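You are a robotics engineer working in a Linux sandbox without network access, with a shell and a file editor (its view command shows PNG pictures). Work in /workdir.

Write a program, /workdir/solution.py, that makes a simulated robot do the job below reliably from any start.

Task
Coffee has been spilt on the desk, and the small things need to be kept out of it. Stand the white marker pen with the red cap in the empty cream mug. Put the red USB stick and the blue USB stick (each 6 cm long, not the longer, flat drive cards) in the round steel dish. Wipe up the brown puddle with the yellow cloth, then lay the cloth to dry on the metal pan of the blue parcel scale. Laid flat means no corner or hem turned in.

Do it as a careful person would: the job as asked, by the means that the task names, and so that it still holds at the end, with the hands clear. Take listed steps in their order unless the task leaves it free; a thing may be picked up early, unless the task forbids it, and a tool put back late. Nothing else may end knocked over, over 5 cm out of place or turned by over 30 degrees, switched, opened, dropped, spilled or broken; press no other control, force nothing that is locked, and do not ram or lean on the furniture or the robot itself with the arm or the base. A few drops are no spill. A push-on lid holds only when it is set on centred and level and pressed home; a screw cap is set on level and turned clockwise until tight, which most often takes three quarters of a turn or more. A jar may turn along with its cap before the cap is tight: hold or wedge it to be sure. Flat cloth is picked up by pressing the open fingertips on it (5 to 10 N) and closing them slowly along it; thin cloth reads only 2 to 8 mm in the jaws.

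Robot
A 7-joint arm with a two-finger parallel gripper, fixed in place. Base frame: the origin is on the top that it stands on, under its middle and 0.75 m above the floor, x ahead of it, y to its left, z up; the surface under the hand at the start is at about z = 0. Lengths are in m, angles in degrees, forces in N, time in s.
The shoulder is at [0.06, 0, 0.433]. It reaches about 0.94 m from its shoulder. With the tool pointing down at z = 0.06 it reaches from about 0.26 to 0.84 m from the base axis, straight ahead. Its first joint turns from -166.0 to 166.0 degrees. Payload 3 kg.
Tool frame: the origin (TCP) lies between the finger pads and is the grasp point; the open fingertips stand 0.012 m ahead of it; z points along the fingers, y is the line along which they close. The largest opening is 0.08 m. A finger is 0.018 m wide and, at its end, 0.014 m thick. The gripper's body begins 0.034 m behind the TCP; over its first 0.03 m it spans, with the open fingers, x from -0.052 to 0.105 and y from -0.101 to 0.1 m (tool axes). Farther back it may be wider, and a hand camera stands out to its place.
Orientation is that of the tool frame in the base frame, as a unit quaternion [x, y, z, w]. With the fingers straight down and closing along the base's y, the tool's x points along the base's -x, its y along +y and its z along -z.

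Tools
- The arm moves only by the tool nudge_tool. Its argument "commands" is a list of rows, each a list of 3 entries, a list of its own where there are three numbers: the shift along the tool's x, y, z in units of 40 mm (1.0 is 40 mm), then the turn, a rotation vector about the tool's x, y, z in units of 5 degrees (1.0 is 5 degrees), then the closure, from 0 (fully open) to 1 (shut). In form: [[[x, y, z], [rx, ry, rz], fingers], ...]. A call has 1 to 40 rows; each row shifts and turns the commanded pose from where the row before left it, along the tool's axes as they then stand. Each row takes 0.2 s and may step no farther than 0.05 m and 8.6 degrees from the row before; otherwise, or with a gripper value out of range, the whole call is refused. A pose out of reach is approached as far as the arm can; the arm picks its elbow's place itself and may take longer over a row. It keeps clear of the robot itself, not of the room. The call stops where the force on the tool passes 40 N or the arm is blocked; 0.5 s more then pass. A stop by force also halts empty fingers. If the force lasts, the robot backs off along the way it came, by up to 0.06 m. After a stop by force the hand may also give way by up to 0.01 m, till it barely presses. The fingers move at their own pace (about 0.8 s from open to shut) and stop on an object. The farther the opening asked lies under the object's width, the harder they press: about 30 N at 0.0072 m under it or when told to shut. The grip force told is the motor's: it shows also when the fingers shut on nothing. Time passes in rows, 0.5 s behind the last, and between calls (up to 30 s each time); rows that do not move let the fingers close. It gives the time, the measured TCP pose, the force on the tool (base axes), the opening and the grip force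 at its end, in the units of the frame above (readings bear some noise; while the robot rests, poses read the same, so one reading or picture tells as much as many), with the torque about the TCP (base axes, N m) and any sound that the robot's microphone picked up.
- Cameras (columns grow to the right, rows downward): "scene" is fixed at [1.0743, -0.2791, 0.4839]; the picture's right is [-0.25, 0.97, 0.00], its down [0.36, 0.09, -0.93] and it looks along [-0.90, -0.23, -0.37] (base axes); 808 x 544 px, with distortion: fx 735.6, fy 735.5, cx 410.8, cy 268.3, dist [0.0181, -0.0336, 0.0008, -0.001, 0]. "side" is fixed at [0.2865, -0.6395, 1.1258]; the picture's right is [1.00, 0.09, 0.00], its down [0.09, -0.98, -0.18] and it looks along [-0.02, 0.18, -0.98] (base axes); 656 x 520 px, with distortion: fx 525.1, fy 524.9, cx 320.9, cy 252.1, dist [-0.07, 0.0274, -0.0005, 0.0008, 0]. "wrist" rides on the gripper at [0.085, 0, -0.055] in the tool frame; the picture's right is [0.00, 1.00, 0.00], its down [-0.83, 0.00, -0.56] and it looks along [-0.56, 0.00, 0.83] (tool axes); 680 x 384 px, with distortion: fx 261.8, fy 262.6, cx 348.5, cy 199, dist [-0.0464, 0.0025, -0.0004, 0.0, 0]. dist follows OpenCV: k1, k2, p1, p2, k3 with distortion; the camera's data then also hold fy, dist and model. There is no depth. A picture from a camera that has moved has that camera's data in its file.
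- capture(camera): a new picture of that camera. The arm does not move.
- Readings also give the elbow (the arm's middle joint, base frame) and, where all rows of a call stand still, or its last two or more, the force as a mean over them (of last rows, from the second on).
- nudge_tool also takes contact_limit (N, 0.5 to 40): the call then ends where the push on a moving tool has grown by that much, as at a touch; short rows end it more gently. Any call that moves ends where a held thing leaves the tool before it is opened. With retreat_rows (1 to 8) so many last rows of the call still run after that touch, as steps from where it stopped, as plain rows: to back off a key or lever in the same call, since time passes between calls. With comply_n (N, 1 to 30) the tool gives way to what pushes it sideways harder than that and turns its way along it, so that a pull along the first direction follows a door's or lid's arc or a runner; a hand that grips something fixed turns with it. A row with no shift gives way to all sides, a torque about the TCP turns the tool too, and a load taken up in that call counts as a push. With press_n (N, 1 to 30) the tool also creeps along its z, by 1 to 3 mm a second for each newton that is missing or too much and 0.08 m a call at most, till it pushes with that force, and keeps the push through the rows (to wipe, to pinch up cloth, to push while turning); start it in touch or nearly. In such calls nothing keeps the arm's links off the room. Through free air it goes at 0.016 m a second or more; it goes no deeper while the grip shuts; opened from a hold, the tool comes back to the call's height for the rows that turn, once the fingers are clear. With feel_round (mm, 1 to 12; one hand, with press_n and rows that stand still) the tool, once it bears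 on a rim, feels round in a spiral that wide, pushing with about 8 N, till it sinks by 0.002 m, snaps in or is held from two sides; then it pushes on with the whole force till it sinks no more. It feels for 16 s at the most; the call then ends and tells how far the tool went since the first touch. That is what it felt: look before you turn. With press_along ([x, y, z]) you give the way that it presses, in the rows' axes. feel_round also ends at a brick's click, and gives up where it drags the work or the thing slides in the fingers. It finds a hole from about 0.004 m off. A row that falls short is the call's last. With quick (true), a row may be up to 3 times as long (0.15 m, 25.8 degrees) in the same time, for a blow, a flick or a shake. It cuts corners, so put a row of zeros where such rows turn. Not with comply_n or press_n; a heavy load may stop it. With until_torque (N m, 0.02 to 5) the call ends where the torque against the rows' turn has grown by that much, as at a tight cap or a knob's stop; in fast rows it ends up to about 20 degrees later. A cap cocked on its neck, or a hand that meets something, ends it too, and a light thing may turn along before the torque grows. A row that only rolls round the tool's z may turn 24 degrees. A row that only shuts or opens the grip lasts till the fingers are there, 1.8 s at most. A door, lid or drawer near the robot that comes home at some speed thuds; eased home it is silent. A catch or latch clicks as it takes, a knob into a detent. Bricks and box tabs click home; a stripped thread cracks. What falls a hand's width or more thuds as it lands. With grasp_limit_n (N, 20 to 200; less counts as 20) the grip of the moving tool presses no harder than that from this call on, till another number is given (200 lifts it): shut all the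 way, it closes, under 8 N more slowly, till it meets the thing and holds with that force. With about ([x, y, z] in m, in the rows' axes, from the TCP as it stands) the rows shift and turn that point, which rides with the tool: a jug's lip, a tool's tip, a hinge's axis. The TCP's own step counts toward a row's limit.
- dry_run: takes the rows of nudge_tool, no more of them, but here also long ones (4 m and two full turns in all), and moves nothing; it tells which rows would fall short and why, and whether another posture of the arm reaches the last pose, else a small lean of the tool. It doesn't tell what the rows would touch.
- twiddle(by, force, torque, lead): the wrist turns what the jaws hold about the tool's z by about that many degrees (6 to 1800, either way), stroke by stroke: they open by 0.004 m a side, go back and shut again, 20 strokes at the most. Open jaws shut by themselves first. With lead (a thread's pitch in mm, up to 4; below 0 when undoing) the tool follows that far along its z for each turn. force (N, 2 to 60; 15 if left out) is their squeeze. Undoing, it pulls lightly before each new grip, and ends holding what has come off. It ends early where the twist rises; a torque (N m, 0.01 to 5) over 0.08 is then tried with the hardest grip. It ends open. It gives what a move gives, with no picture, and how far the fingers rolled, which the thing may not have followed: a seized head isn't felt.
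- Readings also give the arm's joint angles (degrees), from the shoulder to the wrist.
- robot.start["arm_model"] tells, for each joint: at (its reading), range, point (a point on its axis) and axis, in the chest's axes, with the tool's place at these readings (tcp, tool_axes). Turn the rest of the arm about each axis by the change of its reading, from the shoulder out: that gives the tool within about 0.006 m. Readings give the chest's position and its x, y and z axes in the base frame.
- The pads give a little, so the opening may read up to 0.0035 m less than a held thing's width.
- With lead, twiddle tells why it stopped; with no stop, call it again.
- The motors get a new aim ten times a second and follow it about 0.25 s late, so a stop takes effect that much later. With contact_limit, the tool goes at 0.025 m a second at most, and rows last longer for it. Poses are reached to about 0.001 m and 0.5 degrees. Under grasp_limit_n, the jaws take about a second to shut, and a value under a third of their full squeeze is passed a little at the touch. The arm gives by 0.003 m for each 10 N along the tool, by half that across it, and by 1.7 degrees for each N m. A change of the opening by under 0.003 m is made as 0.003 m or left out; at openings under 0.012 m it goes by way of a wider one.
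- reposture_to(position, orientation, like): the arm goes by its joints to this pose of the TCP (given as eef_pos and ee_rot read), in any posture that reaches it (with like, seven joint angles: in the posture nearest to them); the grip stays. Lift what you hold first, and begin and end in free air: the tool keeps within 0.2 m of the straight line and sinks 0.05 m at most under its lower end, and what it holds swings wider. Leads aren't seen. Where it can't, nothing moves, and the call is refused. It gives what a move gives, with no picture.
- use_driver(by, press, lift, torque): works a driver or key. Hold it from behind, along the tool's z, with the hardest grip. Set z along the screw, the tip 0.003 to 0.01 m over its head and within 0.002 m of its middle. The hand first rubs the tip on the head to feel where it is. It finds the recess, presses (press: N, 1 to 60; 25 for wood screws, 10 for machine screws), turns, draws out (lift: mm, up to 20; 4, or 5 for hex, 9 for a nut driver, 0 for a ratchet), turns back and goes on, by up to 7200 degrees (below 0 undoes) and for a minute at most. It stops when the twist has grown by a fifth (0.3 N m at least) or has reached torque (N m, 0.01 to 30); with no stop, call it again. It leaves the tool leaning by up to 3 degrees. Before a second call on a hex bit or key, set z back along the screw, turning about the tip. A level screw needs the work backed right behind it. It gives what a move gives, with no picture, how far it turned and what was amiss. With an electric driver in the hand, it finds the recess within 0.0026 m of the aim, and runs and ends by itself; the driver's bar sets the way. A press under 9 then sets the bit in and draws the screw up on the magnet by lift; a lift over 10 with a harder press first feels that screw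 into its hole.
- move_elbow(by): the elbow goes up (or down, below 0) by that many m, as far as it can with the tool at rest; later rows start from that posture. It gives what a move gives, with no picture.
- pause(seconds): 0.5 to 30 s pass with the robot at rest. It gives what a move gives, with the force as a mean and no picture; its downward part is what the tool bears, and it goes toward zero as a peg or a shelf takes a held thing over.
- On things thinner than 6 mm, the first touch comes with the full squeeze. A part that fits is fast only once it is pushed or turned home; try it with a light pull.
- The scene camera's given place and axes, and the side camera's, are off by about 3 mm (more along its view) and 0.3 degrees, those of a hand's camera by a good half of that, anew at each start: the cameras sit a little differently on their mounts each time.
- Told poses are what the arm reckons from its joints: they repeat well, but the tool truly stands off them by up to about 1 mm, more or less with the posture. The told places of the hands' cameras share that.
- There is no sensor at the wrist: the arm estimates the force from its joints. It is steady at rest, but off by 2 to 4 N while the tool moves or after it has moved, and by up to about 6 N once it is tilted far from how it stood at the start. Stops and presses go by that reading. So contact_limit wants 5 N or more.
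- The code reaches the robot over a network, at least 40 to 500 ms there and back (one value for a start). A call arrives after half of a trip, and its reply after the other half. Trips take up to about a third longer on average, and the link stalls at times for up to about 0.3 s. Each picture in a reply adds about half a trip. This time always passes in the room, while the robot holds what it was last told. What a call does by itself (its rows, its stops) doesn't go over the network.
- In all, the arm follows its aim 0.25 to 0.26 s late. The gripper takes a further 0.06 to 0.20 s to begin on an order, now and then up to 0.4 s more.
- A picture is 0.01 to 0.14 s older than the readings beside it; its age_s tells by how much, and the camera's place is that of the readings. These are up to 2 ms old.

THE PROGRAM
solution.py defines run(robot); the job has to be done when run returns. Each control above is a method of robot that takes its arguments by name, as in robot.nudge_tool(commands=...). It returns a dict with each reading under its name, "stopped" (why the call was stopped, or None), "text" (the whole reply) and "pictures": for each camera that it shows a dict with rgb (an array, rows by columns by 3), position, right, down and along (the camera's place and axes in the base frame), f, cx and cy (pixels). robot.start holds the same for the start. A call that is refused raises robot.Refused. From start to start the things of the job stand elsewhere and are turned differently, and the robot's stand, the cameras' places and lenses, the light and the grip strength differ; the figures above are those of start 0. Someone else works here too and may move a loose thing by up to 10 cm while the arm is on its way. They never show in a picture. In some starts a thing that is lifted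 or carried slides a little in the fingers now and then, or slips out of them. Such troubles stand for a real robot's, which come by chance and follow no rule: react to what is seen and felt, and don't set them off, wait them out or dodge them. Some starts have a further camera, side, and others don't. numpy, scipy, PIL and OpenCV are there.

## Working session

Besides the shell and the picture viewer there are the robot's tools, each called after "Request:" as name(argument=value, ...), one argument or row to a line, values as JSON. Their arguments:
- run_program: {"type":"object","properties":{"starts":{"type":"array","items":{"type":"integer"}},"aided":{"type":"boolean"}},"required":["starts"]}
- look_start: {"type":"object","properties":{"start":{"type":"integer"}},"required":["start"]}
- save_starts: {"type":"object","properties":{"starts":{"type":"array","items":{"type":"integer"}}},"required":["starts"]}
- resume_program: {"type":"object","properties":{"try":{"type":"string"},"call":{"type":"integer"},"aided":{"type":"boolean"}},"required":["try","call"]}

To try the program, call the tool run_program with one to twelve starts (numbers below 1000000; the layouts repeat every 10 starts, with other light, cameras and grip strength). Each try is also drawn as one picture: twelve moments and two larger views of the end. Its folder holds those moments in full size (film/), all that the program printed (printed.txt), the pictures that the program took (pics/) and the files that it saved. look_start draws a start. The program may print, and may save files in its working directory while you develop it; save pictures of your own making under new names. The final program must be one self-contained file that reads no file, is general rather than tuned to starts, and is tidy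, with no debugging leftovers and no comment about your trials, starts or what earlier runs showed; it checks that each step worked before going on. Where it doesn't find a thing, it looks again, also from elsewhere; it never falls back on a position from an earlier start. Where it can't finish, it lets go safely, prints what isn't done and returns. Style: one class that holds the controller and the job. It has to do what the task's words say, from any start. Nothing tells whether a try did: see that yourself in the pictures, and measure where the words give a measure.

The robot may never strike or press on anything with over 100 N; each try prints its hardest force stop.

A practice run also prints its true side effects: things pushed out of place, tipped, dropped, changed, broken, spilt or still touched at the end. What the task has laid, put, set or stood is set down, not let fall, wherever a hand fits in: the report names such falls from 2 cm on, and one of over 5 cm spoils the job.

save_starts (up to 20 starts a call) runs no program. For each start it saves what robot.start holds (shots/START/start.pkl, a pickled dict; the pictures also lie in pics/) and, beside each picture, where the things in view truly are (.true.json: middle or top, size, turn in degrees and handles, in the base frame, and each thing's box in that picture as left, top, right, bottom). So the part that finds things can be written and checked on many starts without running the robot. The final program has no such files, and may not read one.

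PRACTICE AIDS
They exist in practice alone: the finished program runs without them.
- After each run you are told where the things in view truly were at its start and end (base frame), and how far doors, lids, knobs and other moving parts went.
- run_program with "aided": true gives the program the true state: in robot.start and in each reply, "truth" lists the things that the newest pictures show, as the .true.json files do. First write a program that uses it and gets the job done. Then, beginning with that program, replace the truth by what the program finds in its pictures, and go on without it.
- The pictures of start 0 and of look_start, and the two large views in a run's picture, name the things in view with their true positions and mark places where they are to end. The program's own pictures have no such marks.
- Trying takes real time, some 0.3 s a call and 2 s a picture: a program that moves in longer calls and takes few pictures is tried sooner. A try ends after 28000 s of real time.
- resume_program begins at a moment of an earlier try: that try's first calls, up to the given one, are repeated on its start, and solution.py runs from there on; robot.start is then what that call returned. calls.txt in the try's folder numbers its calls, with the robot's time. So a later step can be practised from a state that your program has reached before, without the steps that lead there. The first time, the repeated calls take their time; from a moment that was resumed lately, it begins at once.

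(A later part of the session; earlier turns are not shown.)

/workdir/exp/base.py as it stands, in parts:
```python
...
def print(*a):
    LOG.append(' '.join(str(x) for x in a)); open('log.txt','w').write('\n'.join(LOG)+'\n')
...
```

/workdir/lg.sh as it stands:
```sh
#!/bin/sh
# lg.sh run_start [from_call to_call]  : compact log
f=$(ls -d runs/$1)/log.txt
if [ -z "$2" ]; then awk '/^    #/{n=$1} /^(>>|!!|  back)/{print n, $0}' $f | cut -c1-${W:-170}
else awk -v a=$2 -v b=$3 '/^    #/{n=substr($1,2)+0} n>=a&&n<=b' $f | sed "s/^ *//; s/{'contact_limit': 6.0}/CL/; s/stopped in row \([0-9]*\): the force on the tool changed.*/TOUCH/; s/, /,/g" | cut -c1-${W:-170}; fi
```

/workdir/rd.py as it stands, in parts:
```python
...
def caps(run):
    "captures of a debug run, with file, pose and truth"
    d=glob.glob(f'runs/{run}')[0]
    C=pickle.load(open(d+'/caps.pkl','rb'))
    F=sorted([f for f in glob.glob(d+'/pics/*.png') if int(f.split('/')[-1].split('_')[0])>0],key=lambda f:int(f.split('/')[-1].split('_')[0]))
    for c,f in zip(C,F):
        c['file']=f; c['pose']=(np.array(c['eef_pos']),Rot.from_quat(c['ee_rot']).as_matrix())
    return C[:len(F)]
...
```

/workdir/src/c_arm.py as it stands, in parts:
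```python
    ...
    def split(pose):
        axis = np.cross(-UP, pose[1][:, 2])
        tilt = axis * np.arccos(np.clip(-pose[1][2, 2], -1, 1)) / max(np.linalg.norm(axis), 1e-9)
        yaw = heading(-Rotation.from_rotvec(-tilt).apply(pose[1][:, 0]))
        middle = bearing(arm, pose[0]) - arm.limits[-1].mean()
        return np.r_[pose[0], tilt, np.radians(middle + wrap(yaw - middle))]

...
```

```bash
cd /workdir && W=230 ./lg.sh 008_start2 204 231 | grep -v 'usb stick\|marker pen\|mug \|dish \|parcel'; W=230 ./lg.sh 008_start5 204 224 | grep -v 'usb stick\|marker pen\|mug \|dish \|parcel'; python3 rd.py 3 0.8 008_start2:210,219,230 008_start5:203,212,223 008_start9:307,316,327
```

```text
#204 cap69 wrist
= measure cloth {centre=[470,419,4] yaw=128.6 length=0.1579 area=0.0209 whole=False misfit=0.02597 spread=0.8274} cpu0.0
= choose {cost=0.285} cpu0.0
#206 t 233.1 4  <[456,404,183] y45 t11> F [-1.4,2.8,0.2] gap 0.0801 0.1 q [32,31,14,114,-10,48,7]  
#207 cap70 wrist
#208 t 233.9 1  <[482,433,183] y45 t12> F [-0.3,0.0,-0.5] gap 0.0801 0.1 q [33,36,14,104,-10,53,7]  
#209 cap71 wrist
#210 t 234.8 1  <[455,461,183] y45 t11> F [0.3,-0.1,0.7] gap 0.0801 0.1 q [36,37,15,104,-10,53,10]  
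#211 cap72 wrist
= measure cloth {centre=[461,410,4] yaw=84.68 length=0.1612 area=0.02504 whole=True misfit=0.007583 spread=0.9458} cpu0.0
>> pinch_cloth {centre=[461,410,4] yaw=84.68 length=0.1612 area=0.02504 whole=True misfit=0.007583 spread=0.9458}
= choose {cost=1.266 pinch=<[420,371,16] y-46 t0> side=1} cpu0.0
#213 t 241.9 14  <[420,370,55] y-47 t0> F [0.6,1.3,-0.2] gap 0.028 0.0 q [50,40,-3,128,9,12,86]  
#214 t 245.0 13 CL <[420,372,16] y-47 t0> F [-0.4,0.3,3.3] gap 0.028 0.0 q [50,47,-2,124,10,10,86] TOUCH
= lower 0.0104 cpu0.0
#215 t 245.9 2 {'press_n': 7} <[420,372,16] y-47 t0> F [-1.6,-1.0,6.0] gap 0.028 0.1 q [50,47,-2,124,10,10,86]  
#216 t 248.3 8 {'press_n': 7} <[422,373,16] y-46 t0> F [1.3,0.7,7.3] gap 0.0038 19.2 q [50,47,-2,124,10,10,85]  
#217 t 250.4 8  <[470,418,193] y-47 t0> F [0.4,0.6,0.5] gap 0.0038 19.5 q [53,28,-7,119,6,34,88]  
>> drape_on_pan
= choose {cost=0.6333 lead=315} cpu0.0
#219 t 254.3 16  <[584,352,198] y45 t0> F [-0.9,1.1,-0.4] gap 0.0038 19.0 q [28,33,6,109,-6,39,-8]  
#220 cap73 wrist
TRUE yellow microfibre cloth [[0.576,0.354,0.13],[[0.525,0.335,0.055],[0.573,0.293,0.152],[0.62,0.411,0.153],[0.58,0.384,0.047]],0.193,0.26]
= measure pan {centre=[652,284,32] score=0.632 yaw=134.5} cpu0.4
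#221 t 258.9 18  <[700,237,55] y45 t0> F [0.4,-1.3,0.0] gap 0.0038 19.7 q [16,58,4,89,-6,34,-21]  
#222 t 260.6 3  <[700,237,55] y44 t0> F [0.6,-1.2,-0.6] gap 0.0318 0.1 q [16,58,4,89,-6,34,-21]  
#223 t 262.2 5  <[700,236,115] y44 t0> F [1.1,-1.6,-0.5] gap 0.0318 0.1 q [16,50,5,93,-6,37,-21]  
>> locate cloth
#224 t 262.9 1  <[700,236,130] y44 t0> F [3.1,1.3,-0.4] gap 0.0318 0.1 q [16,48,5,94,-6,38,-21]  
= choose {cost=0.2387} cpu0.0
#226 t 264.4 4  <[633,273,211] y25 t12> F [0.9,1.5,0.8] gap 0.0801 0.0 q [23,37,3,96,-2,59,1]  
#227 cap74 wrist
TRUE yellow microfibre cloth [[0.654,0.268,0.041],[[0.565,0.278,0.035],[0.681,0.173,0.035],[0.676,0.307,0.044],[0.615,0.341,0.035]],0.06,0.59]
#228 t 265.2 1  <[670,292,211] y25 t12> F [-1.4,0.4,0.7] gap 0.0801 0.1 q [23,44,3,84,-2,64,1]  
#229 cap75 wrist
#230 t 266.1 1  <[651,326,211] y25 t12> F [-0.7,0.0,0.3] gap 0.0801 0.1 q [26,44,4,84,-2,64,4]  
#231 cap76 wrist
= measure cloth {centre=[649,263,36] yaw=124.4 length=0.1355 area=0.01304 whole=True misfit=0.08222 spread=0.5291} cpu0.1
>> slide_cloth {centre=[649,263,36] yaw=124.4 length=0.1355 area=0.01304 whole=True misfit=0.08222 spread=0.5291} [679,286,36] [652,283,32] -2.021
= choose {cost=0.51 start=<[630,280,48] y7 t0> end=<[603,278,48] y5 t0>} cpu0.1
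#204 cap69 wrist
= measure cloth {centre=[500,374,4] yaw=83.38 length=0.1666 area=0.02658 whole=True misfit=0.01044 spread=0.9837} cpu0.0
>> pinch_cloth {centre=[500,374,4] yaw=83.38 length=0.1666 area=0.02658 whole=True misfit=0.01044 spread=0.9837}
= choose {cost=0.9075 pinch=<[457,332,16] y-45 t0> side=1} cpu0.0
#206 t 261.4 13  <[456,334,55] y-45 t0> F [0.7,0.6,-0.1] gap 0.0279 0.1 q [49,41,-6,127,18,13,72]  
#207 t 264.4 13 CL <[458,334,17] y-45 t0> F [0.2,-1.1,2.1] gap 0.0279 0.1 q [47,47,-4,123,19,10,71] TOUCH
= lower 0.011 cpu0.0
#208 t 265.5 2 {'press_n': 7} <[458,334,16] y-45 t0> F [-0.1,-0.2,5.7] gap 0.0279 0.1 q [47,47,-4,123,19,10,71]  
#209 t 272.7 8 {'press_n': 7} <[458,334,16] y-45 t0> F [1.6,1.0,6.7] gap 0.0043 6.0 q [47,47,-4,123,19,10,71]  
#210 t 274.9 8  <[507,382,192] y-45 t0> F [0.2,0.8,-1.1] gap 0.0037 4.2 q [54,29,-14,118,12,35,78]  
>> drape_on_pan
= choose {cost=0.6452 lead=315} cpu0.0
#212 t 278.9 15  <[620,316,198] y44 t0> F [1.3,0.9,-0.1] gap 0.0025 39.0 q [29,34,1,106,-1,40,-15]  
#213 cap70 wrist
TRUE yellow microfibre cloth [[0.624,0.334,0.114],[[0.612,0.356,0.028],[0.635,0.285,0.11],[0.671,0.364,0.169],[0.616,0.367,0.042]],0.193,0.22]
= measure pan {centre=[689,245,32] score=0.4899 yaw=135} cpu0.3
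#214 t 283.6 18  <[738,200,55] y45 t0> F [-0.1,0.3,2.3] gap 0.0025 38.6 q [17,61,-1,81,1,37,-29]  
#215 t 285.0 3  <[737,200,54] y45 t0> F [0.9,-0.2,0.8] gap 0.0304 0.1 q [17,61,-1,81,1,38,-29]  
#216 t 286.4 4  <[738,201,114] y45 t0> F [1.5,0.4,-0.3] gap 0.0304 0.1 q [17,53,0,85,1,41,-29]  
>> locate cloth
#217 t 287.2 1  <[737,201,130] y45 t0> F [0.8,0.1,0.4] gap 0.0304 0.1 q [17,51,0,86,1,42,-29]  
= choose {cost=0.2683} cpu0.0
#219 t 288.9 5  <[669,239,212] y21 t12> F [2.1,-0.4,-0.4] gap 0.08 0.1 q [25,40,-5,90,3,62,-2]  
#220 cap71 wrist
TRUE yellow microfibre cloth [[0.708,0.263,0.04],[[0.662,0.341,0.04],[0.664,0.212,0.036],[0.802,0.237,0.035],[0.683,0.338,0.035]],0.057,0.61]
#221 t 290.1 2  <[707,254,210] y21 t11> F [0.2,-0.4,0.5] gap 0.08 0.0 q [24,48,-4,77,3,67,-2]  
#222 cap72 wrist
#223 t 291.3 2  <[693,291,210] y21 t12> F [1.8,-1.4,-0.2] gap 0.08 0.0 q [27,48,-3,76,4,68,1]  
#224 cap73 wrist
= measure cloth {centre=[717,262,36] yaw=139.6 length=0.1519 area=0.01429 whole=True misfit=0.06768 spread=0.4346} cpu0.1
>> slide_cloth {centre=[717,262,36] yaw=139.6 length=0.1519 area=0.01429 whole=True misfit=0.06768 spread=0.4346} [689,229,36] [690,247,32] -8.374
= choose {cost=1.379 start=<[691,279,48] y-76 t0> end=<[698,296,48] y-85 t0>} cpu0.1Traceback (most recent call last):
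  File "/workdir/rd.py", line 38, in <module>
    show(ims,int(sys.argv[1]))
    ~~~~^^^^^^^^^^^^^^^^^^^^^^
  File "/workdir/rd.py", line 23, in show
    ims=[np.clip(i,0,255).astype(np.uint8) for i in ims]; h=max(i.shape[0] for i in ims); w=max(i.shape[1] for i in ims)
                                                            ~~~^^^^^^^^^^^^^^^^^^^^^^^^^
ValueError: max() iterable argument is empty
```

View /workdir/v/a.png

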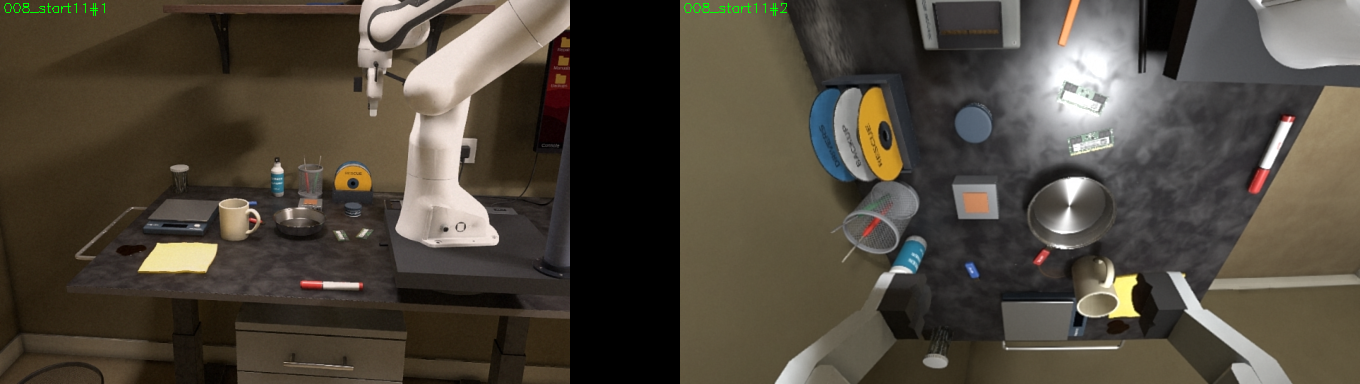

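```bash
cd /workdir && python3 rd.py 3 0.9 008_start2:211,220,229 008_start5:204,213,222 008_start9:308,317,326 008_start3:204,213,222; grep -h "RES hang\|RES laid" runs/007_start*/log.txt | head -40; grep -h -B1 "RES hang" runs/007_start8/log.txt | grep TRUE;  for s in 0 3 4 7 9; do grep -m1 -A6 ">> drape_on" runs/008_start$s/log.txt | grep "TRUE yel\| t "|cut -c1-200; done
```

```text
RES hang open 0.27 off [79,223,104] yaw -4 top 0.197 hems [118, 105, 119, 118]
RES laid 0.00 open 1.0 off [-3,-3,3] yaw 3 top 0.04 hems [156, 155, 156, 154]
RES hang open 0.27 off [0,18,120] yaw 1 top 0.214 hems [124, 124, 122, 92]
RES laid 0.03 open 0.98 off [-2,-32,1] yaw 4 top 0.04 hems [150, 155, 154, 154]
RES hang open 0.27 off [1,23,117] yaw 4 top 0.212 hems [121, 124, 125, 70]
RES laid 0.06 open 0.92 off [-2,-63,-2] yaw 5 top 0.038 hems [151, 148, 150, 154]
RES hang open 0.28 off [-3,21,118] yaw 4 top 0.213 hems [122, 125, 123, 68]
RES laid 0.00 open 1.0 off [-3,-4,3] yaw 5 top 0.039 hems [157, 154, 156, 154]
RES hang open 0.27 off [-2,22,118] yaw 12 top 0.213 hems [122, 125, 120, 67]
RES laid 0.03 open 0.98 off [-2,-33,1] yaw 4 top 0.04 hems [149, 154, 154, 154]
RES hang open 0.27 off [0,18,118] yaw 2 top 0.213 hems [123, 121, 122, 74]
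RES laid 0.06 open 0.92 off [-2,-62,-2] yaw 5 top 0.039 hems [149, 147, 150, 154]
RES hang open 0.27 off [82,221,102] yaw -4 top 0.197 hems [114, 111, 120, 91]
RES laid 0.00 open 0.97 off [1,-2,4] yaw 3 top 0.05 hems [157, 141, 157, 155]
RES hang open 0.27 off [-2,18,121] yaw -1 top 0.215 hems [124, 114, 121, 110]
RES laid 0.03 open 0.96 off [-3,-34,0] yaw 5 top 0.04 hems [147, 154, 153, 155]
RES hang open 0.27 off [-1,14,121] yaw -10 top 0.216 hems [125, 107, 125, 99]
RES laid 0.06 open 0.92 off [-2,-62,-2] yaw 7 top 0.038 hems [150, 147, 148, 155]
RES hang open 0.27 off [-1,20,121] yaw 1 top 0.214 hems [119, 105, 124, 113]
RES laid 0.00 open 1.0 off [-3,-4,3] yaw 3 top 0.04 hems [156, 154, 156, 155]
RES hang open 0.26 off [-2,20,122] yaw 1 top 0.216 hems [124, 120, 124, 88]
RES laid 0.03 open 0.97 off [-3,-33,1] yaw 6 top 0.04 hems [147, 153, 155, 155]
RES hang open 0.27 off [-2,19,119] yaw 8 top 0.214 hems [126, 123, 121, 78]
RES laid 0.06 open 0.91 off [0,-62,-2] yaw 4 top 0.039 hems [149, 146, 149, 155]
RES hang open 0.29 off [89,217,103] yaw 0 top 0.198 hems [124, 119, 119, 72]
RES laid 0.00 open 0.96 off [0,-3,4] yaw 4 top 0.051 hems [156, 139, 156, 154]
RES hang open 0.28 off [0,22,120] yaw -6 top 0.214 hems [121, 104, 123, 112]
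RES laid 0.03 open 0.97 off [-2,-34,1] yaw 4 top 0.042 hems [150, 154, 151, 153]
RES hang open 0.27 off [1,20,122] yaw -1 top 0.215 hems [125, 104, 126, 116]
RES laid 0.06 open 0.92 off [-4,-62,-2] yaw 4 top 0.044 hems [149, 146, 148, 153]
RES hang open 0.31 off [1,25,121] yaw -1 top 0.216 hems [130, 104, 125, 85]
RES laid 0.00 open 1.0 off [-1,-4,3] yaw 4 top 0.043 hems [157, 154, 155, 153]
RES hang open 0.27 off [0,22,122] yaw -0 top 0.215 hems [123, 111, 126, 111]
RES laid 0.03 open 0.95 off [-6,-34,1] yaw 5 top 0.042 hems [149, 155, 152, 154]
RES hang open 0.27 off [3,21,120] yaw -6 top 0.214 hems [121, 108, 123, 99]
RES laid 0.06 open 0.91 off [-3,-62,-2] yaw 4 top 0.046 hems [149, 145, 148, 152]
        TRUE yellow microfibre cloth [[0.749,-0.095,0.135],[[0.791,-0.061,0.062],[0.711,-0.04,0.155],[0.719,-0.159,0.158],[0.771,-0.13,0.055]],0.198,0.29]
        TRUE yellow microfibre cloth [[0.66,-0.29,0.152],[[0.599,-0.253,0.082],[0.611,-0.329,0.176],[0.715,-0.335,0.18],[0.708,-0.276,0.072]],0.214,0.28]
        TRUE yellow microfibre cloth [[0.661,-0.292,0.154],[[0.594,-0.259,0.085],[0.616,-0.336,0.181],[0.72,-0.334,0.183],[0.709,-0.272,0.074]],0.215,0.27]
        TRUE yellow microfibre cloth [[0.661,-0.287,0.153],[[0.614,-0.241,0.084],[0.61,-0.331,0.178],[0.714,-0.332,0.176],[0.698,-0.255,0.079]],0.216,0.31]
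        TRUE yellow microfibre cloth [[0.66,-0.29,0.154],[[0.595,-0.253,0.085],[0.615,-0.333,0.176],[0.725,-0.327,0.185],[0.704,-0.271,0.074]],0.215,0.27]
        TRUE yellow microfibre cloth [[0.663,-0.291,0.152],[[0.611,-0.252,0.079],[0.61,-0.327,0.174],[0.718,-0.334,0.179],[0.707,-0.275,0.072]],0.214,0.27]
    #288 t 426.3 15  <[386,-620,198] y-46 t0> F [-0.6, 0.8, 0.7] gap 0.0035 25.5 q [-60,43,-3,91,2,46,-18]  
        TRUE yellow microfibre cloth [[0.386,-0.611,0.125],[[0.372,-0.561,0.048],[0.333,-0.626,0.14],[0.44,-0.653,0.144],[0.412,-0.618,0.043]],0.19,0.27]
    #290 t 431.5 18  <[269,-736,53] y-45 t0> F [-1.8, 1.3, 1.9] gap 0.0035 25.6 q [-72,75,-3,54,4,52,-30]  
    #212 t 278.2 15  <[654,350,198] y-134 t0> F [-0.6, -0.8, -0.1] gap 0.0042 7.5 q [-8,55,49,91,-47,57,-169]  
        TRUE yellow microfibre cloth [[0.65,0.351,0.128],[[0.605,0.339,0.049],[0.646,0.289,0.148],[0.705,0.393,0.155],[0.654,0.385,0.047]],0.193,0.28]
    #214 t 282.9 18  <[771,236,55] y-133 t0> F [0.4, -1.5, 0.6] gap 0.0042 6.8 q [-5,78,39,61,-49,55,-189]  
    #213 t 256.2 12  <[709,-166,197] y0 t0> F [1.1, -0.1, 1.3] gap 0.0031 34.8 q [5,41,-22,98,20,45,-26]  
        TRUE yellow microfibre cloth [[0.704,-0.162,0.119],[[0.658,-0.128,0.045],[0.667,-0.204,0.154],[0.76,-0.197,0.146],[0.735,-0.146,0.033]],0.189,0.25]
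    #215 t 261.0 18  <[710,-329,54] y0 t0> F [1.2, -0.3, 2.3] gap 0.0031 34.9 q [-14,67,-17,72,23,44,-38]  
    #314 t 443.6 16  <[621,313,198] y44 t0> F [0.4, -0.6, 1.5] gap 0.0032 34.1 q [20,35,10,106,-9,40,-10]  
        TRUE yellow microfibre cloth [[0.618,0.311,0.126],[[0.569,0.298,0.046],[0.633,0.258,0.143],[0.678,0.338,0.147],[0.631,0.347,0.046]],0.191,0.26]
    #316 t 448.2 18  <[738,197,54] y45 t0> F [-1.0, -0.4, 0.5] gap 0.0032 33.7 q [10,62,7,81,-10,38,-24]  
    #316 t 581.7 16  <[659,-214,199] y0 t0> F [-0.6, 0.0, 0.7] gap 0.0033 36.1 q [-20,33,1,108,-1,39,-18]  
        TRUE yellow microfibre cloth [[0.656,-0.219,0.126],[[0.61,-0.224,0.045],[0.648,-0.266,0.181],[0.688,-0.275,0.177],[0.693,-0.229,0.038]],0.196,0.26]
    #318 t 587.4 18  <[659,-379,54] y0 t0> F [-0.1, 0.7, 2.1] gap 0.0033 36.2 q [-32,62,0,80,0,39,-32]  
```

View /workdir/v/a.png

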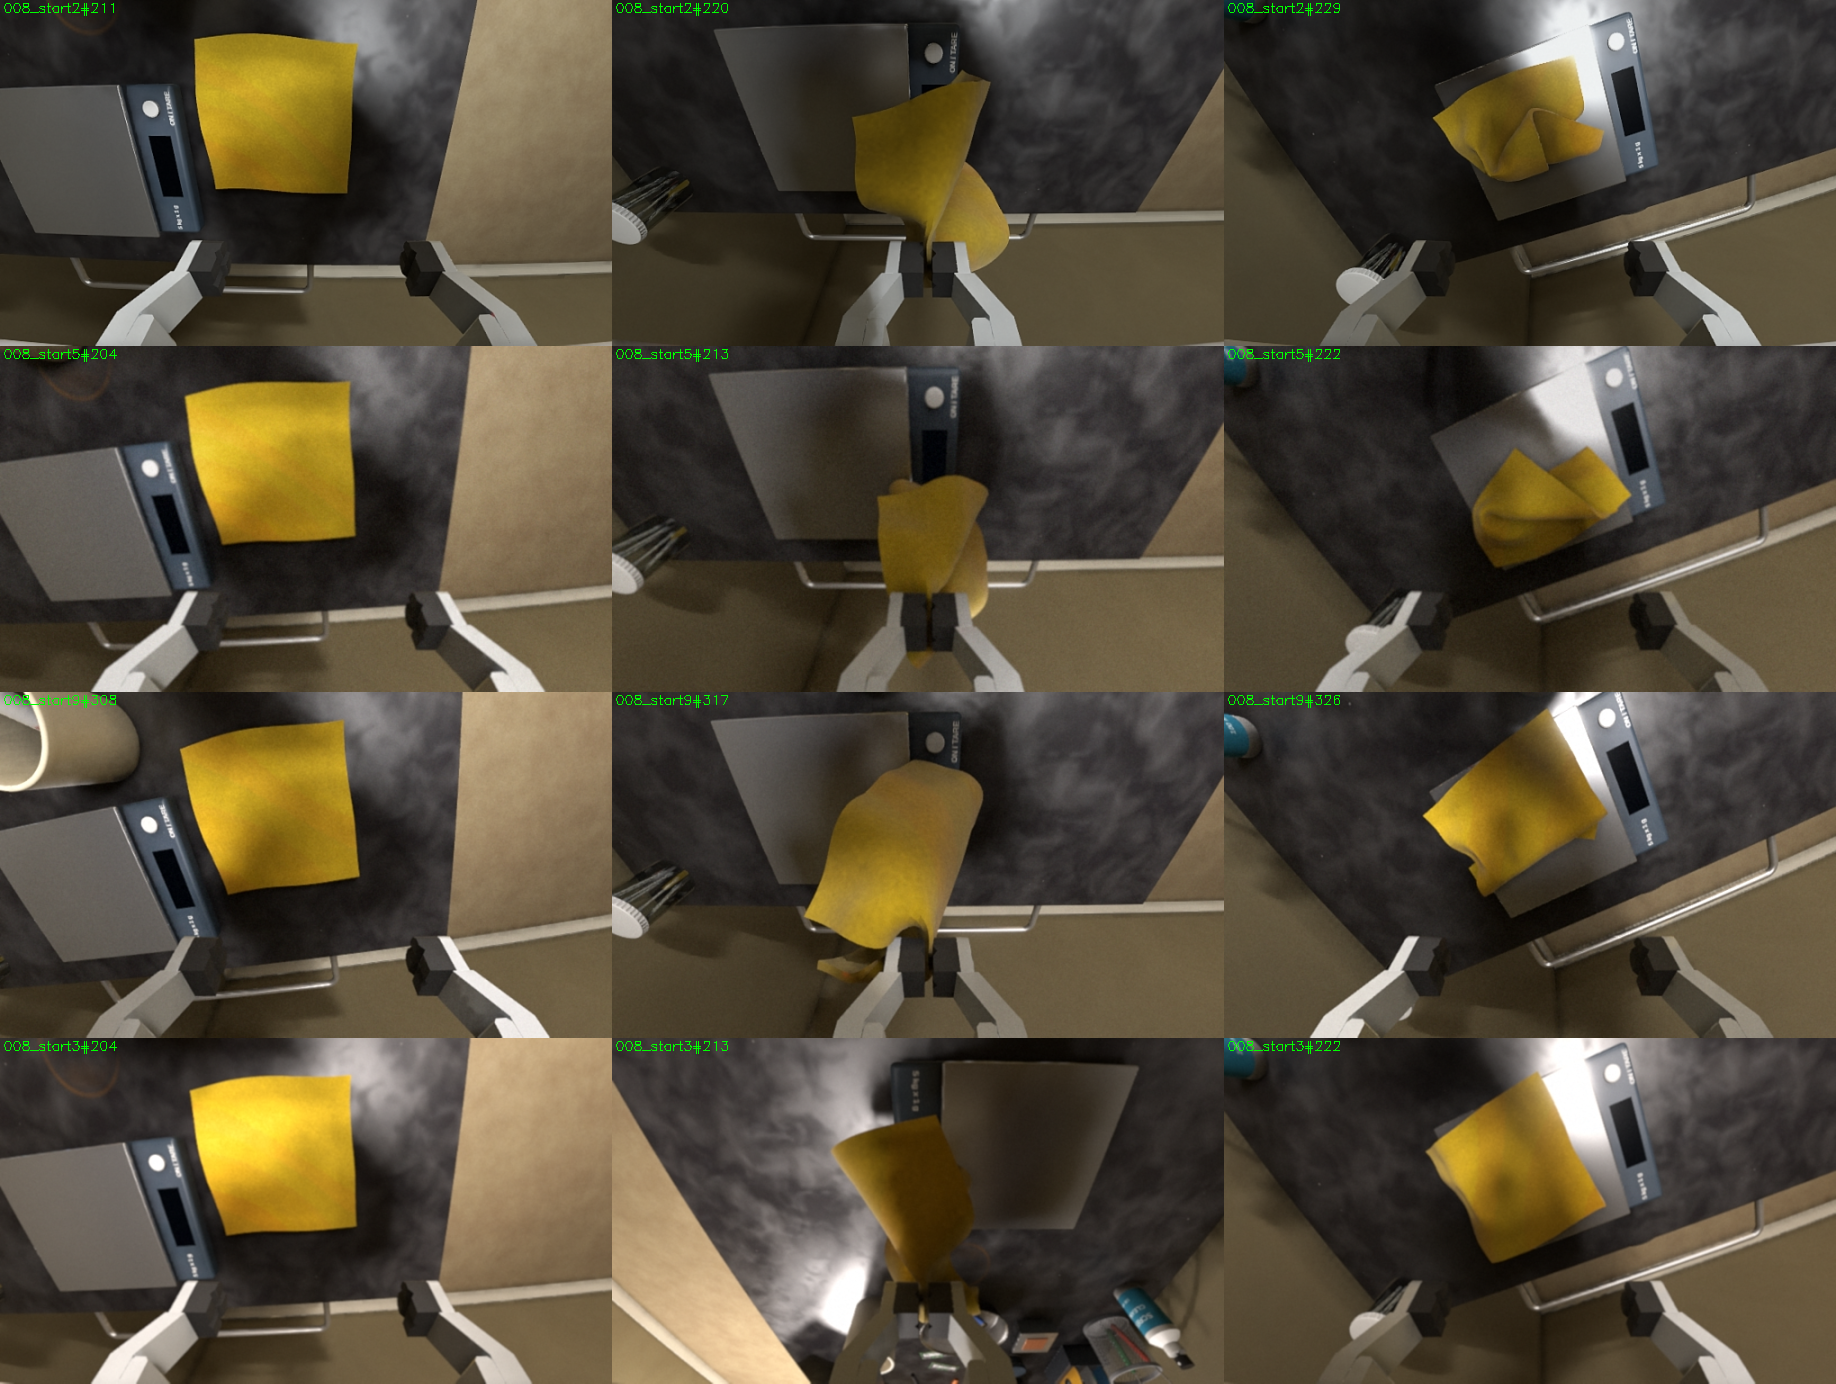

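```bash
cd /workdir && cat > t3.py <<'E'
import glob,re,numpy as np,sys
for d in sorted(sum([glob.glob('runs/'+a) for a in sys.argv[1:]],[])):
    t=None;pend=None;k=0
    for l in open(d+'/log.txt'):
        if 'TRUE yellow' in l:
            t=eval(l.split()[-1])
            if pend is not None:
                C=np.array(t[1])
                if t[2]>.12: pend+=' hang %s'%np.sort(((t[2]-C[:,2])*1000).round().astype(int))
                else: print(d[5:],pend,'->',t[-1]); pend=None
        if " 8 {'press_n': 7}" in l:
            p=np.array(eval(re.search(r'<(\[.*?\])',l).group(1)))/1000; yaw=float(re.search(r' y(-?\d+)',l).group(1))
            C=np.array(t[1])[:,:2]; M=(C+np.roll(C,-1,0))/2; i=np.argmin(np.linalg.norm(M-p[:2],axis=1)); h=np.roll(C,-1,0)[i]-C[i]; h/=np.linalg.norm(h); n=np.array([-h[1],h[0]])
            n*=np.sign(n@(C.mean(0)-M[i]))
            pend='open %.2f hem %d inset %.0f along %.0f skew %.0f gap %s'%(t[-1],i,1000*(p[:2]-M[i])@n,1000*(p[:2]-M[i])@h,(yaw-np.degrees(np.arctan2(h[1],h[0]))+90)%180-90,re.search(r'gap (\S+ \S+)',l).group(1))
E
python3 t3.py '007*' '008*' | grep -v "open 0.[5-8]"; python3 - <<'E'
from rd import *
C=caps('008_start2')
for c in C:
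    if c['n'] in (164,177,184,204,220):
        for t in c['truth']:
            if 'cloth' in t['name'] or 'puddle' in t['name'] or 'coffee' in t['name']: print(c['n'],t)
E
```

```text
007_start18 open 1.00 hem 1 inset 26 along 1 skew 1 gap 0.0035 36.4 hang [ 35  38 133 143] -> 1.0
007_start18 open 1.00 hem 1 inset 25 along 1 skew 0 gap 0.0036 31.1 hang [ 32  34 138 145] -> 0.98
007_start18 open 1.00 hem 1 inset 25 along 1 skew 0 gap 0.0049 6.8 hang [ 34  40 138 145] -> 0.92
007_start18 open 1.00 hem 1 inset 24 along 1 skew -1 gap 0.0035 36.5 hang [ 37  37 137 144] -> 1.0
007_start18 open 1.00 hem 1 inset 24 along 1 skew -0 gap 0.0051 5.1 hang [ 38  39 139 145] -> 0.98
007_start18 open 1.00 hem 1 inset 24 along 1 skew -0 gap 0.0036 31.2 hang [ 35  36 138 144] -> 0.92
007_start28 open 1.00 hem 1 inset 25 along -0 skew 0 gap 0.0036 26.3 hang [ 40  42 137 142] -> 0.97
007_start28 open 1.00 hem 1 inset 24 along 1 skew 0 gap 0.0038 23.3 hang [ 32  32 135 145] -> 0.96
007_start28 open 1.00 hem 1 inset 25 along 1 skew 0 gap 0.0036 29.9 hang [ 31  35 137 146] -> 0.92
007_start28 open 1.00 hem 1 inset 24 along 0 skew -0 gap 0.0047 6.7 hang [ 34  39 133 142] -> 1.0
007_start28 open 1.00 hem 1 inset 24 along 1 skew 0 gap 0.0036 26.9 hang [ 32  34 136 146] -> 0.97
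007_start28 open 1.00 hem 1 inset 25 along 2 skew 0 gap 0.0047 7.0 hang [ 33  35 140 145] -> 0.91
007_start8 open 1.00 hem 1 inset 27 along -0 skew 1 gap 0.0036 29.5 hang [ 40  43 136 143] -> 0.96
007_start8 open 1.00 hem 1 inset 24 along 1 skew 0 gap 0.0036 32.1 hang [ 34  38 132 142] -> 0.97
007_start8 open 1.00 hem 1 inset 24 along 1 skew -1 gap 0.0033 42.7 hang [ 32  34 130 141] -> 0.92
007_start8 open 1.00 hem 1 inset 25 along 0 skew -1 gap 0.0036 29.6 hang [ 38  40 132 137] -> 1.0
007_start8 open 1.00 hem 1 inset 25 along 2 skew -1 gap 0.005 6.5 hang [ 30  39 130 141] -> 0.95
007_start8 open 1.00 hem 1 inset 24 along 0 skew -1 gap 0.0036 31.1 hang [ 35  40 135 142] -> 0.91
008_start0 open 1.00 hem 1 inset 23 along 0 skew 0 gap 0.0035 25.5 hang [ 46  50 142 147] -> 0.9
008_start0 open 0.99 hem 0 inset -8 along 18 skew -9 gap 0.0039 24.4 hang [ 32  50 131 150] -> 0.92
008_start2 open 1.00 hem 1 inset 26 along -1 skew 0 gap 0.0038 19.2 hang [ 40  41 138 146] -> 0.59
008_start3 open 1.00 hem 1 inset 23 along 0 skew 2 gap 0.0043 7.7 hang [ 38  45 144 146] -> 0.97
008_start4 open 1.00 hem 1 inset 20 along -1 skew -1 gap 0.0034 35.5 hang [ 35  43 144 156] -> 0.93
008_start5 open 1.00 hem 1 inset 22 along 0 skew 0 gap 0.0043 6.0 hang [ 24  83 151 165] -> 0.61
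008_start7 open 1.00 hem 1 inset 22 along 2 skew -0 gap 0.0035 35.0 hang [ 44  48 145 145] -> 0.92
008_start7 open 0.98 hem 0 inset -10 along 19 skew -8 gap 0.0038 33.1 hang [ 17  53 131 153] -> 0.64
008_start9 open 1.00 hem 1 inset 18 along -1 skew -1 gap 0.0036 36.1 hang [ 15  19 151 158] -> 0.72
164 {'name': 'yellow microfibre cloth', 'centre': [0.425, 0.42, 0.003], 'corners': [[0.431, 0.311, 0.003], [0.534, 0.43, 0.005], [0.417, 0.535, 0.003], [0.314, 0.415, 0.006]], 'top_z': 0.006, 'own_corners': [[0.417, 0.535, 0.003], [0.314, 0.415, 0.006], [0.431, 0.311, 0.003], [0.534, 0.43, 0.005]], 'lies_open': 1.0}
177 {'name': 'yellow microfibre cloth', 'centre': [0.537, 0.485, 0.003], 'corners': [[0.536, 0.375, 0.003], [0.646, 0.487, 0.004], [0.538, 0.599, 0.003], [0.427, 0.488, 0.006]], 'top_z': 0.006, 'own_corners': [[0.538, 0.599, 0.003], [0.427, 0.488, 0.006], [0.536, 0.375, 0.003], [0.646, 0.487, 0.004]], 'lies_open': 1.0}
184 {'name': 'yellow microfibre cloth', 'centre': [0.537, 0.485, 0.003], 'corners': [[0.536, 0.375, 0.003], [0.646, 0.487, 0.004], [0.538, 0.599, 0.003], [0.427, 0.488, 0.006]], 'top_z': 0.006, 'own_corners': [[0.538, 0.599, 0.003], [0.427, 0.488, 0.006], [0.536, 0.375, 0.003], [0.646, 0.487, 0.004]], 'lies_open': 1.0}
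204 {'name': 'yellow microfibre cloth', 'centre': [0.46, 0.408, 0.003], 'corners': [[0.458, 0.298, 0.003], [0.57, 0.409, 0.004], [0.461, 0.522, 0.003], [0.35, 0.411, 0.005]], 'top_z': 0.005, 'own_corners': [[0.461, 0.522, 0.003], [0.35, 0.411, 0.005], [0.458, 0.298, 0.003], [0.57, 0.409, 0.004]], 'lies_open': 1.0}
220 {'name': 'yellow microfibre cloth', 'centre': [0.576, 0.354, 0.13], 'corners': [[0.573, 0.293, 0.152], [0.62, 0.411, 0.153], [0.572, 0.416, 0.148], [0.519, 0.332, 0.123]], 'top_z': 0.193, 'own_corners': [[0.525, 0.335, 0.055], [0.573, 0.293, 0.152], [0.62, 0.411, 0.153], [0.58, 0.384, 0.047]], 'lies_open': 0.26}
```

```bash
cd /workdir && ls exp runs | head -80 | tr '\n' ' '; grep -n -i "drag" exp/*.py | head; cat data.py; python3 - <<'E'
from rd import *
C=caps('008_start2')
for t in C[0]['truth']:
    if t['name'] in('parcel scale',) or 'pud' in t['name'] or 'spill' in t['name']or 'coffee' in t['name']: print(t)
print([t['name'] for t in C[0]['truth']])
E
```

```text
exp: base.py c1.py lay.py  runs: 002_start8 003_start18 003_start8 004_start0 004_start10 004_start5 004_start7 004_start8 004_start9 005_start0 005_start1 005_start10 005_start11 005_start18 005_start2 005_start3 005_start4 005_start5 005_start6 005_start7 005_start9 006_start1 006_start2 006_start5 006_start8 007_start18 007_start28 007_start8 008_start0 008_start11 008_start2 008_start3 008_start4 008_start5 008_start7 008_start9 import glob,numpy as np,cv2
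from geo import *
from scipy.spatial.transform import Rotation as Rot
exec(open('exp/lay.py').read())
SS=[0,1,2,3,4,5,6,7,18,9,10,11]
def fr(s):
    pan,yaw=LAY[s%10]['pan']; W=Rot.from_euler('z',yaw-180,degrees=True).as_matrix(); return W,np.array([*pan[:2],0])-W@[0.66,-0.312,0]
def w(s,q): W,o=fr(s); return W@np.array(q,float)+o
import pickle
def pics(s):
    P=[loadpic(f) for f in sorted(glob.glob(f'runs/005_start{s}/pics/*_wrist.png'))[1:]]
    for p,r in zip(P,pickle.load(open(f'runs/005_start{s}/rec.pkl','rb'))[2:]): p['pose']=(np.array(r['eef_pos']),Rot.from_quat(r['ee_rot']).as_matrix(),0.08)
    return P
IDX=dict(blue=13,red=15,dish=16,mug=17,marker=18,cloth=19,puddle=20,pan=21)
def crop(p,c,yaw,hx,hy,z,res):
    u=np.array([np.cos(np.radians(yaw)),np.sin(np.radians(yaw)),0]); v=np.array([-u[1],u[0],0])
    X,Y=np.meshgrid(np.arange(-hx,hx-1e-9,res),np.arange(-hy,hy-1e-9,res))
    P=np.array([c[0],c[1],z])+X[...,None]*u-Y[...,None]*v
    uv=np.nan_to_num(project(p,P),nan=-9).astype(np.float32)
    return cv2.remap(p['rgb'],uv[...,0],uv[...,1],cv2.INTER_LINEAR)
['marker pen', 'mug', 'usb stick', 'dish', 'usb stick', 'yellow microfibre cloth', 'parcel scale pan', 'spare heat sink', 'paste pot lid', 'steel parts dish', 'rescue disc', 'thermal paste pot', 'spray head', 'backup disc', 'returned memory module', 'blue microfibre cloth']
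```

```bash
cd /workdir && python3 rd.py 4 0.7 008_start0:298,311,324,337,364,377,390,403 008_start7:324,337,350,363 008_start9:339,352,379,392; grep "TRUE yel\|>> slide\|>> pinch" runs/008_start0/log.txt | tail -22 | sed 's/{.*}//' | cut -c1-200
```

```text
>> slide_cloth  [456,-463,4] [522,-573,0] -4.563
        TRUE yellow microfibre cloth [[0.521,-0.569,0.003],[[0.635,-0.571,0.003],[0.525,-0.459,0.006],[0.412,-0.568,0.003],[0.524,-0.678,0.004]],0.006,1.0]
>> slide_cloth  [521,-571,4] [444,-493,4]
        TRUE yellow microfibre cloth [[0.446,-0.492,0.003],[[0.56,-0.492,0.003],[0.449,-0.381,0.006],[0.336,-0.49,0.003],[0.448,-0.601,0.004]],0.006,1.0]
>> pinch_cloth 
        TRUE yellow microfibre cloth [[0.386,-0.611,0.125],[[0.372,-0.561,0.048],[0.333,-0.626,0.14],[0.44,-0.653,0.144],[0.412,-0.618,0.043]],0.19,0.27]
        TRUE yellow microfibre cloth [[0.295,-0.701,0.036],[[0.278,-0.59,0.032],[0.264,-0.728,0.035],[0.307,-0.807,0.034],[0.397,-0.681,0.038]],0.049,0.9]
>> slide_cloth  [285,-700,36] [316,-689,32] -10.69
        TRUE yellow microfibre cloth [[0.322,-0.693,0.036],[[0.325,-0.58,0.035],[0.272,-0.711,0.035],[0.317,-0.8,0.035],[0.427,-0.69,0.038]],0.05,0.95]
>> slide_cloth  [346,-697,36] [316,-689,32] -11.93
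        TRUE yellow microfibre cloth [[0.293,-0.681,0.036],[[0.318,-0.571,0.035],[0.24,-0.689,0.035],[0.266,-0.785,0.03],[0.398,-0.702,0.038]],0.048,0.97]
>> slide_cloth  [290,-677,36] [316,-689,32] 13.22
        TRUE yellow microfibre cloth [[0.319,-0.691,0.036],[[0.321,-0.578,0.035],[0.267,-0.699,0.035],[0.315,-0.799,0.035],[0.425,-0.691,0.038]],0.049,0.99]
>> pinch_cloth 
        TRUE yellow microfibre cloth [[0.396,-0.626,0.127],[[0.344,-0.56,0.159],[0.396,-0.673,0.141],[0.439,-0.65,0.06],[0.365,-0.622,0.041]],0.191,0.25]
        TRUE yellow microfibre cloth [[0.31,-0.726,0.034],[[0.238,-0.713,0.035],[0.274,-0.811,0.002],[0.401,-0.765,0.011],[0.351,-0.626,0.038]],0.049,0.92]
>> slide_cloth  [322,-738,36] [316,-689,32] 14.31
        TRUE yellow microfibre cloth [[0.301,-0.682,0.036],[[0.225,-0.686,0.035],[0.278,-0.788,0.034],[0.407,-0.7,0.035],[0.317,-0.575,0.038]],0.05,0.98]
>> slide_cloth  [297,-680,36] [316,-689,32] 10.18
        TRUE yellow microfibre cloth [[0.318,-0.689,0.035],[[0.204,-0.688,0.035],[0.315,-0.798,0.037],[0.427,-0.69,0.035],[0.316,-0.58,0.038]],0.039,1.0]
>> slide_cloth  [314,-696,36] [316,-689,32] -0.5
        TRUE yellow microfibre cloth [[0.319,-0.681,0.035],[[0.206,-0.68,0.035],[0.316,-0.791,0.037],[0.428,-0.683,0.035],[0.318,-0.574,0.038]],0.039,1.0]
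```

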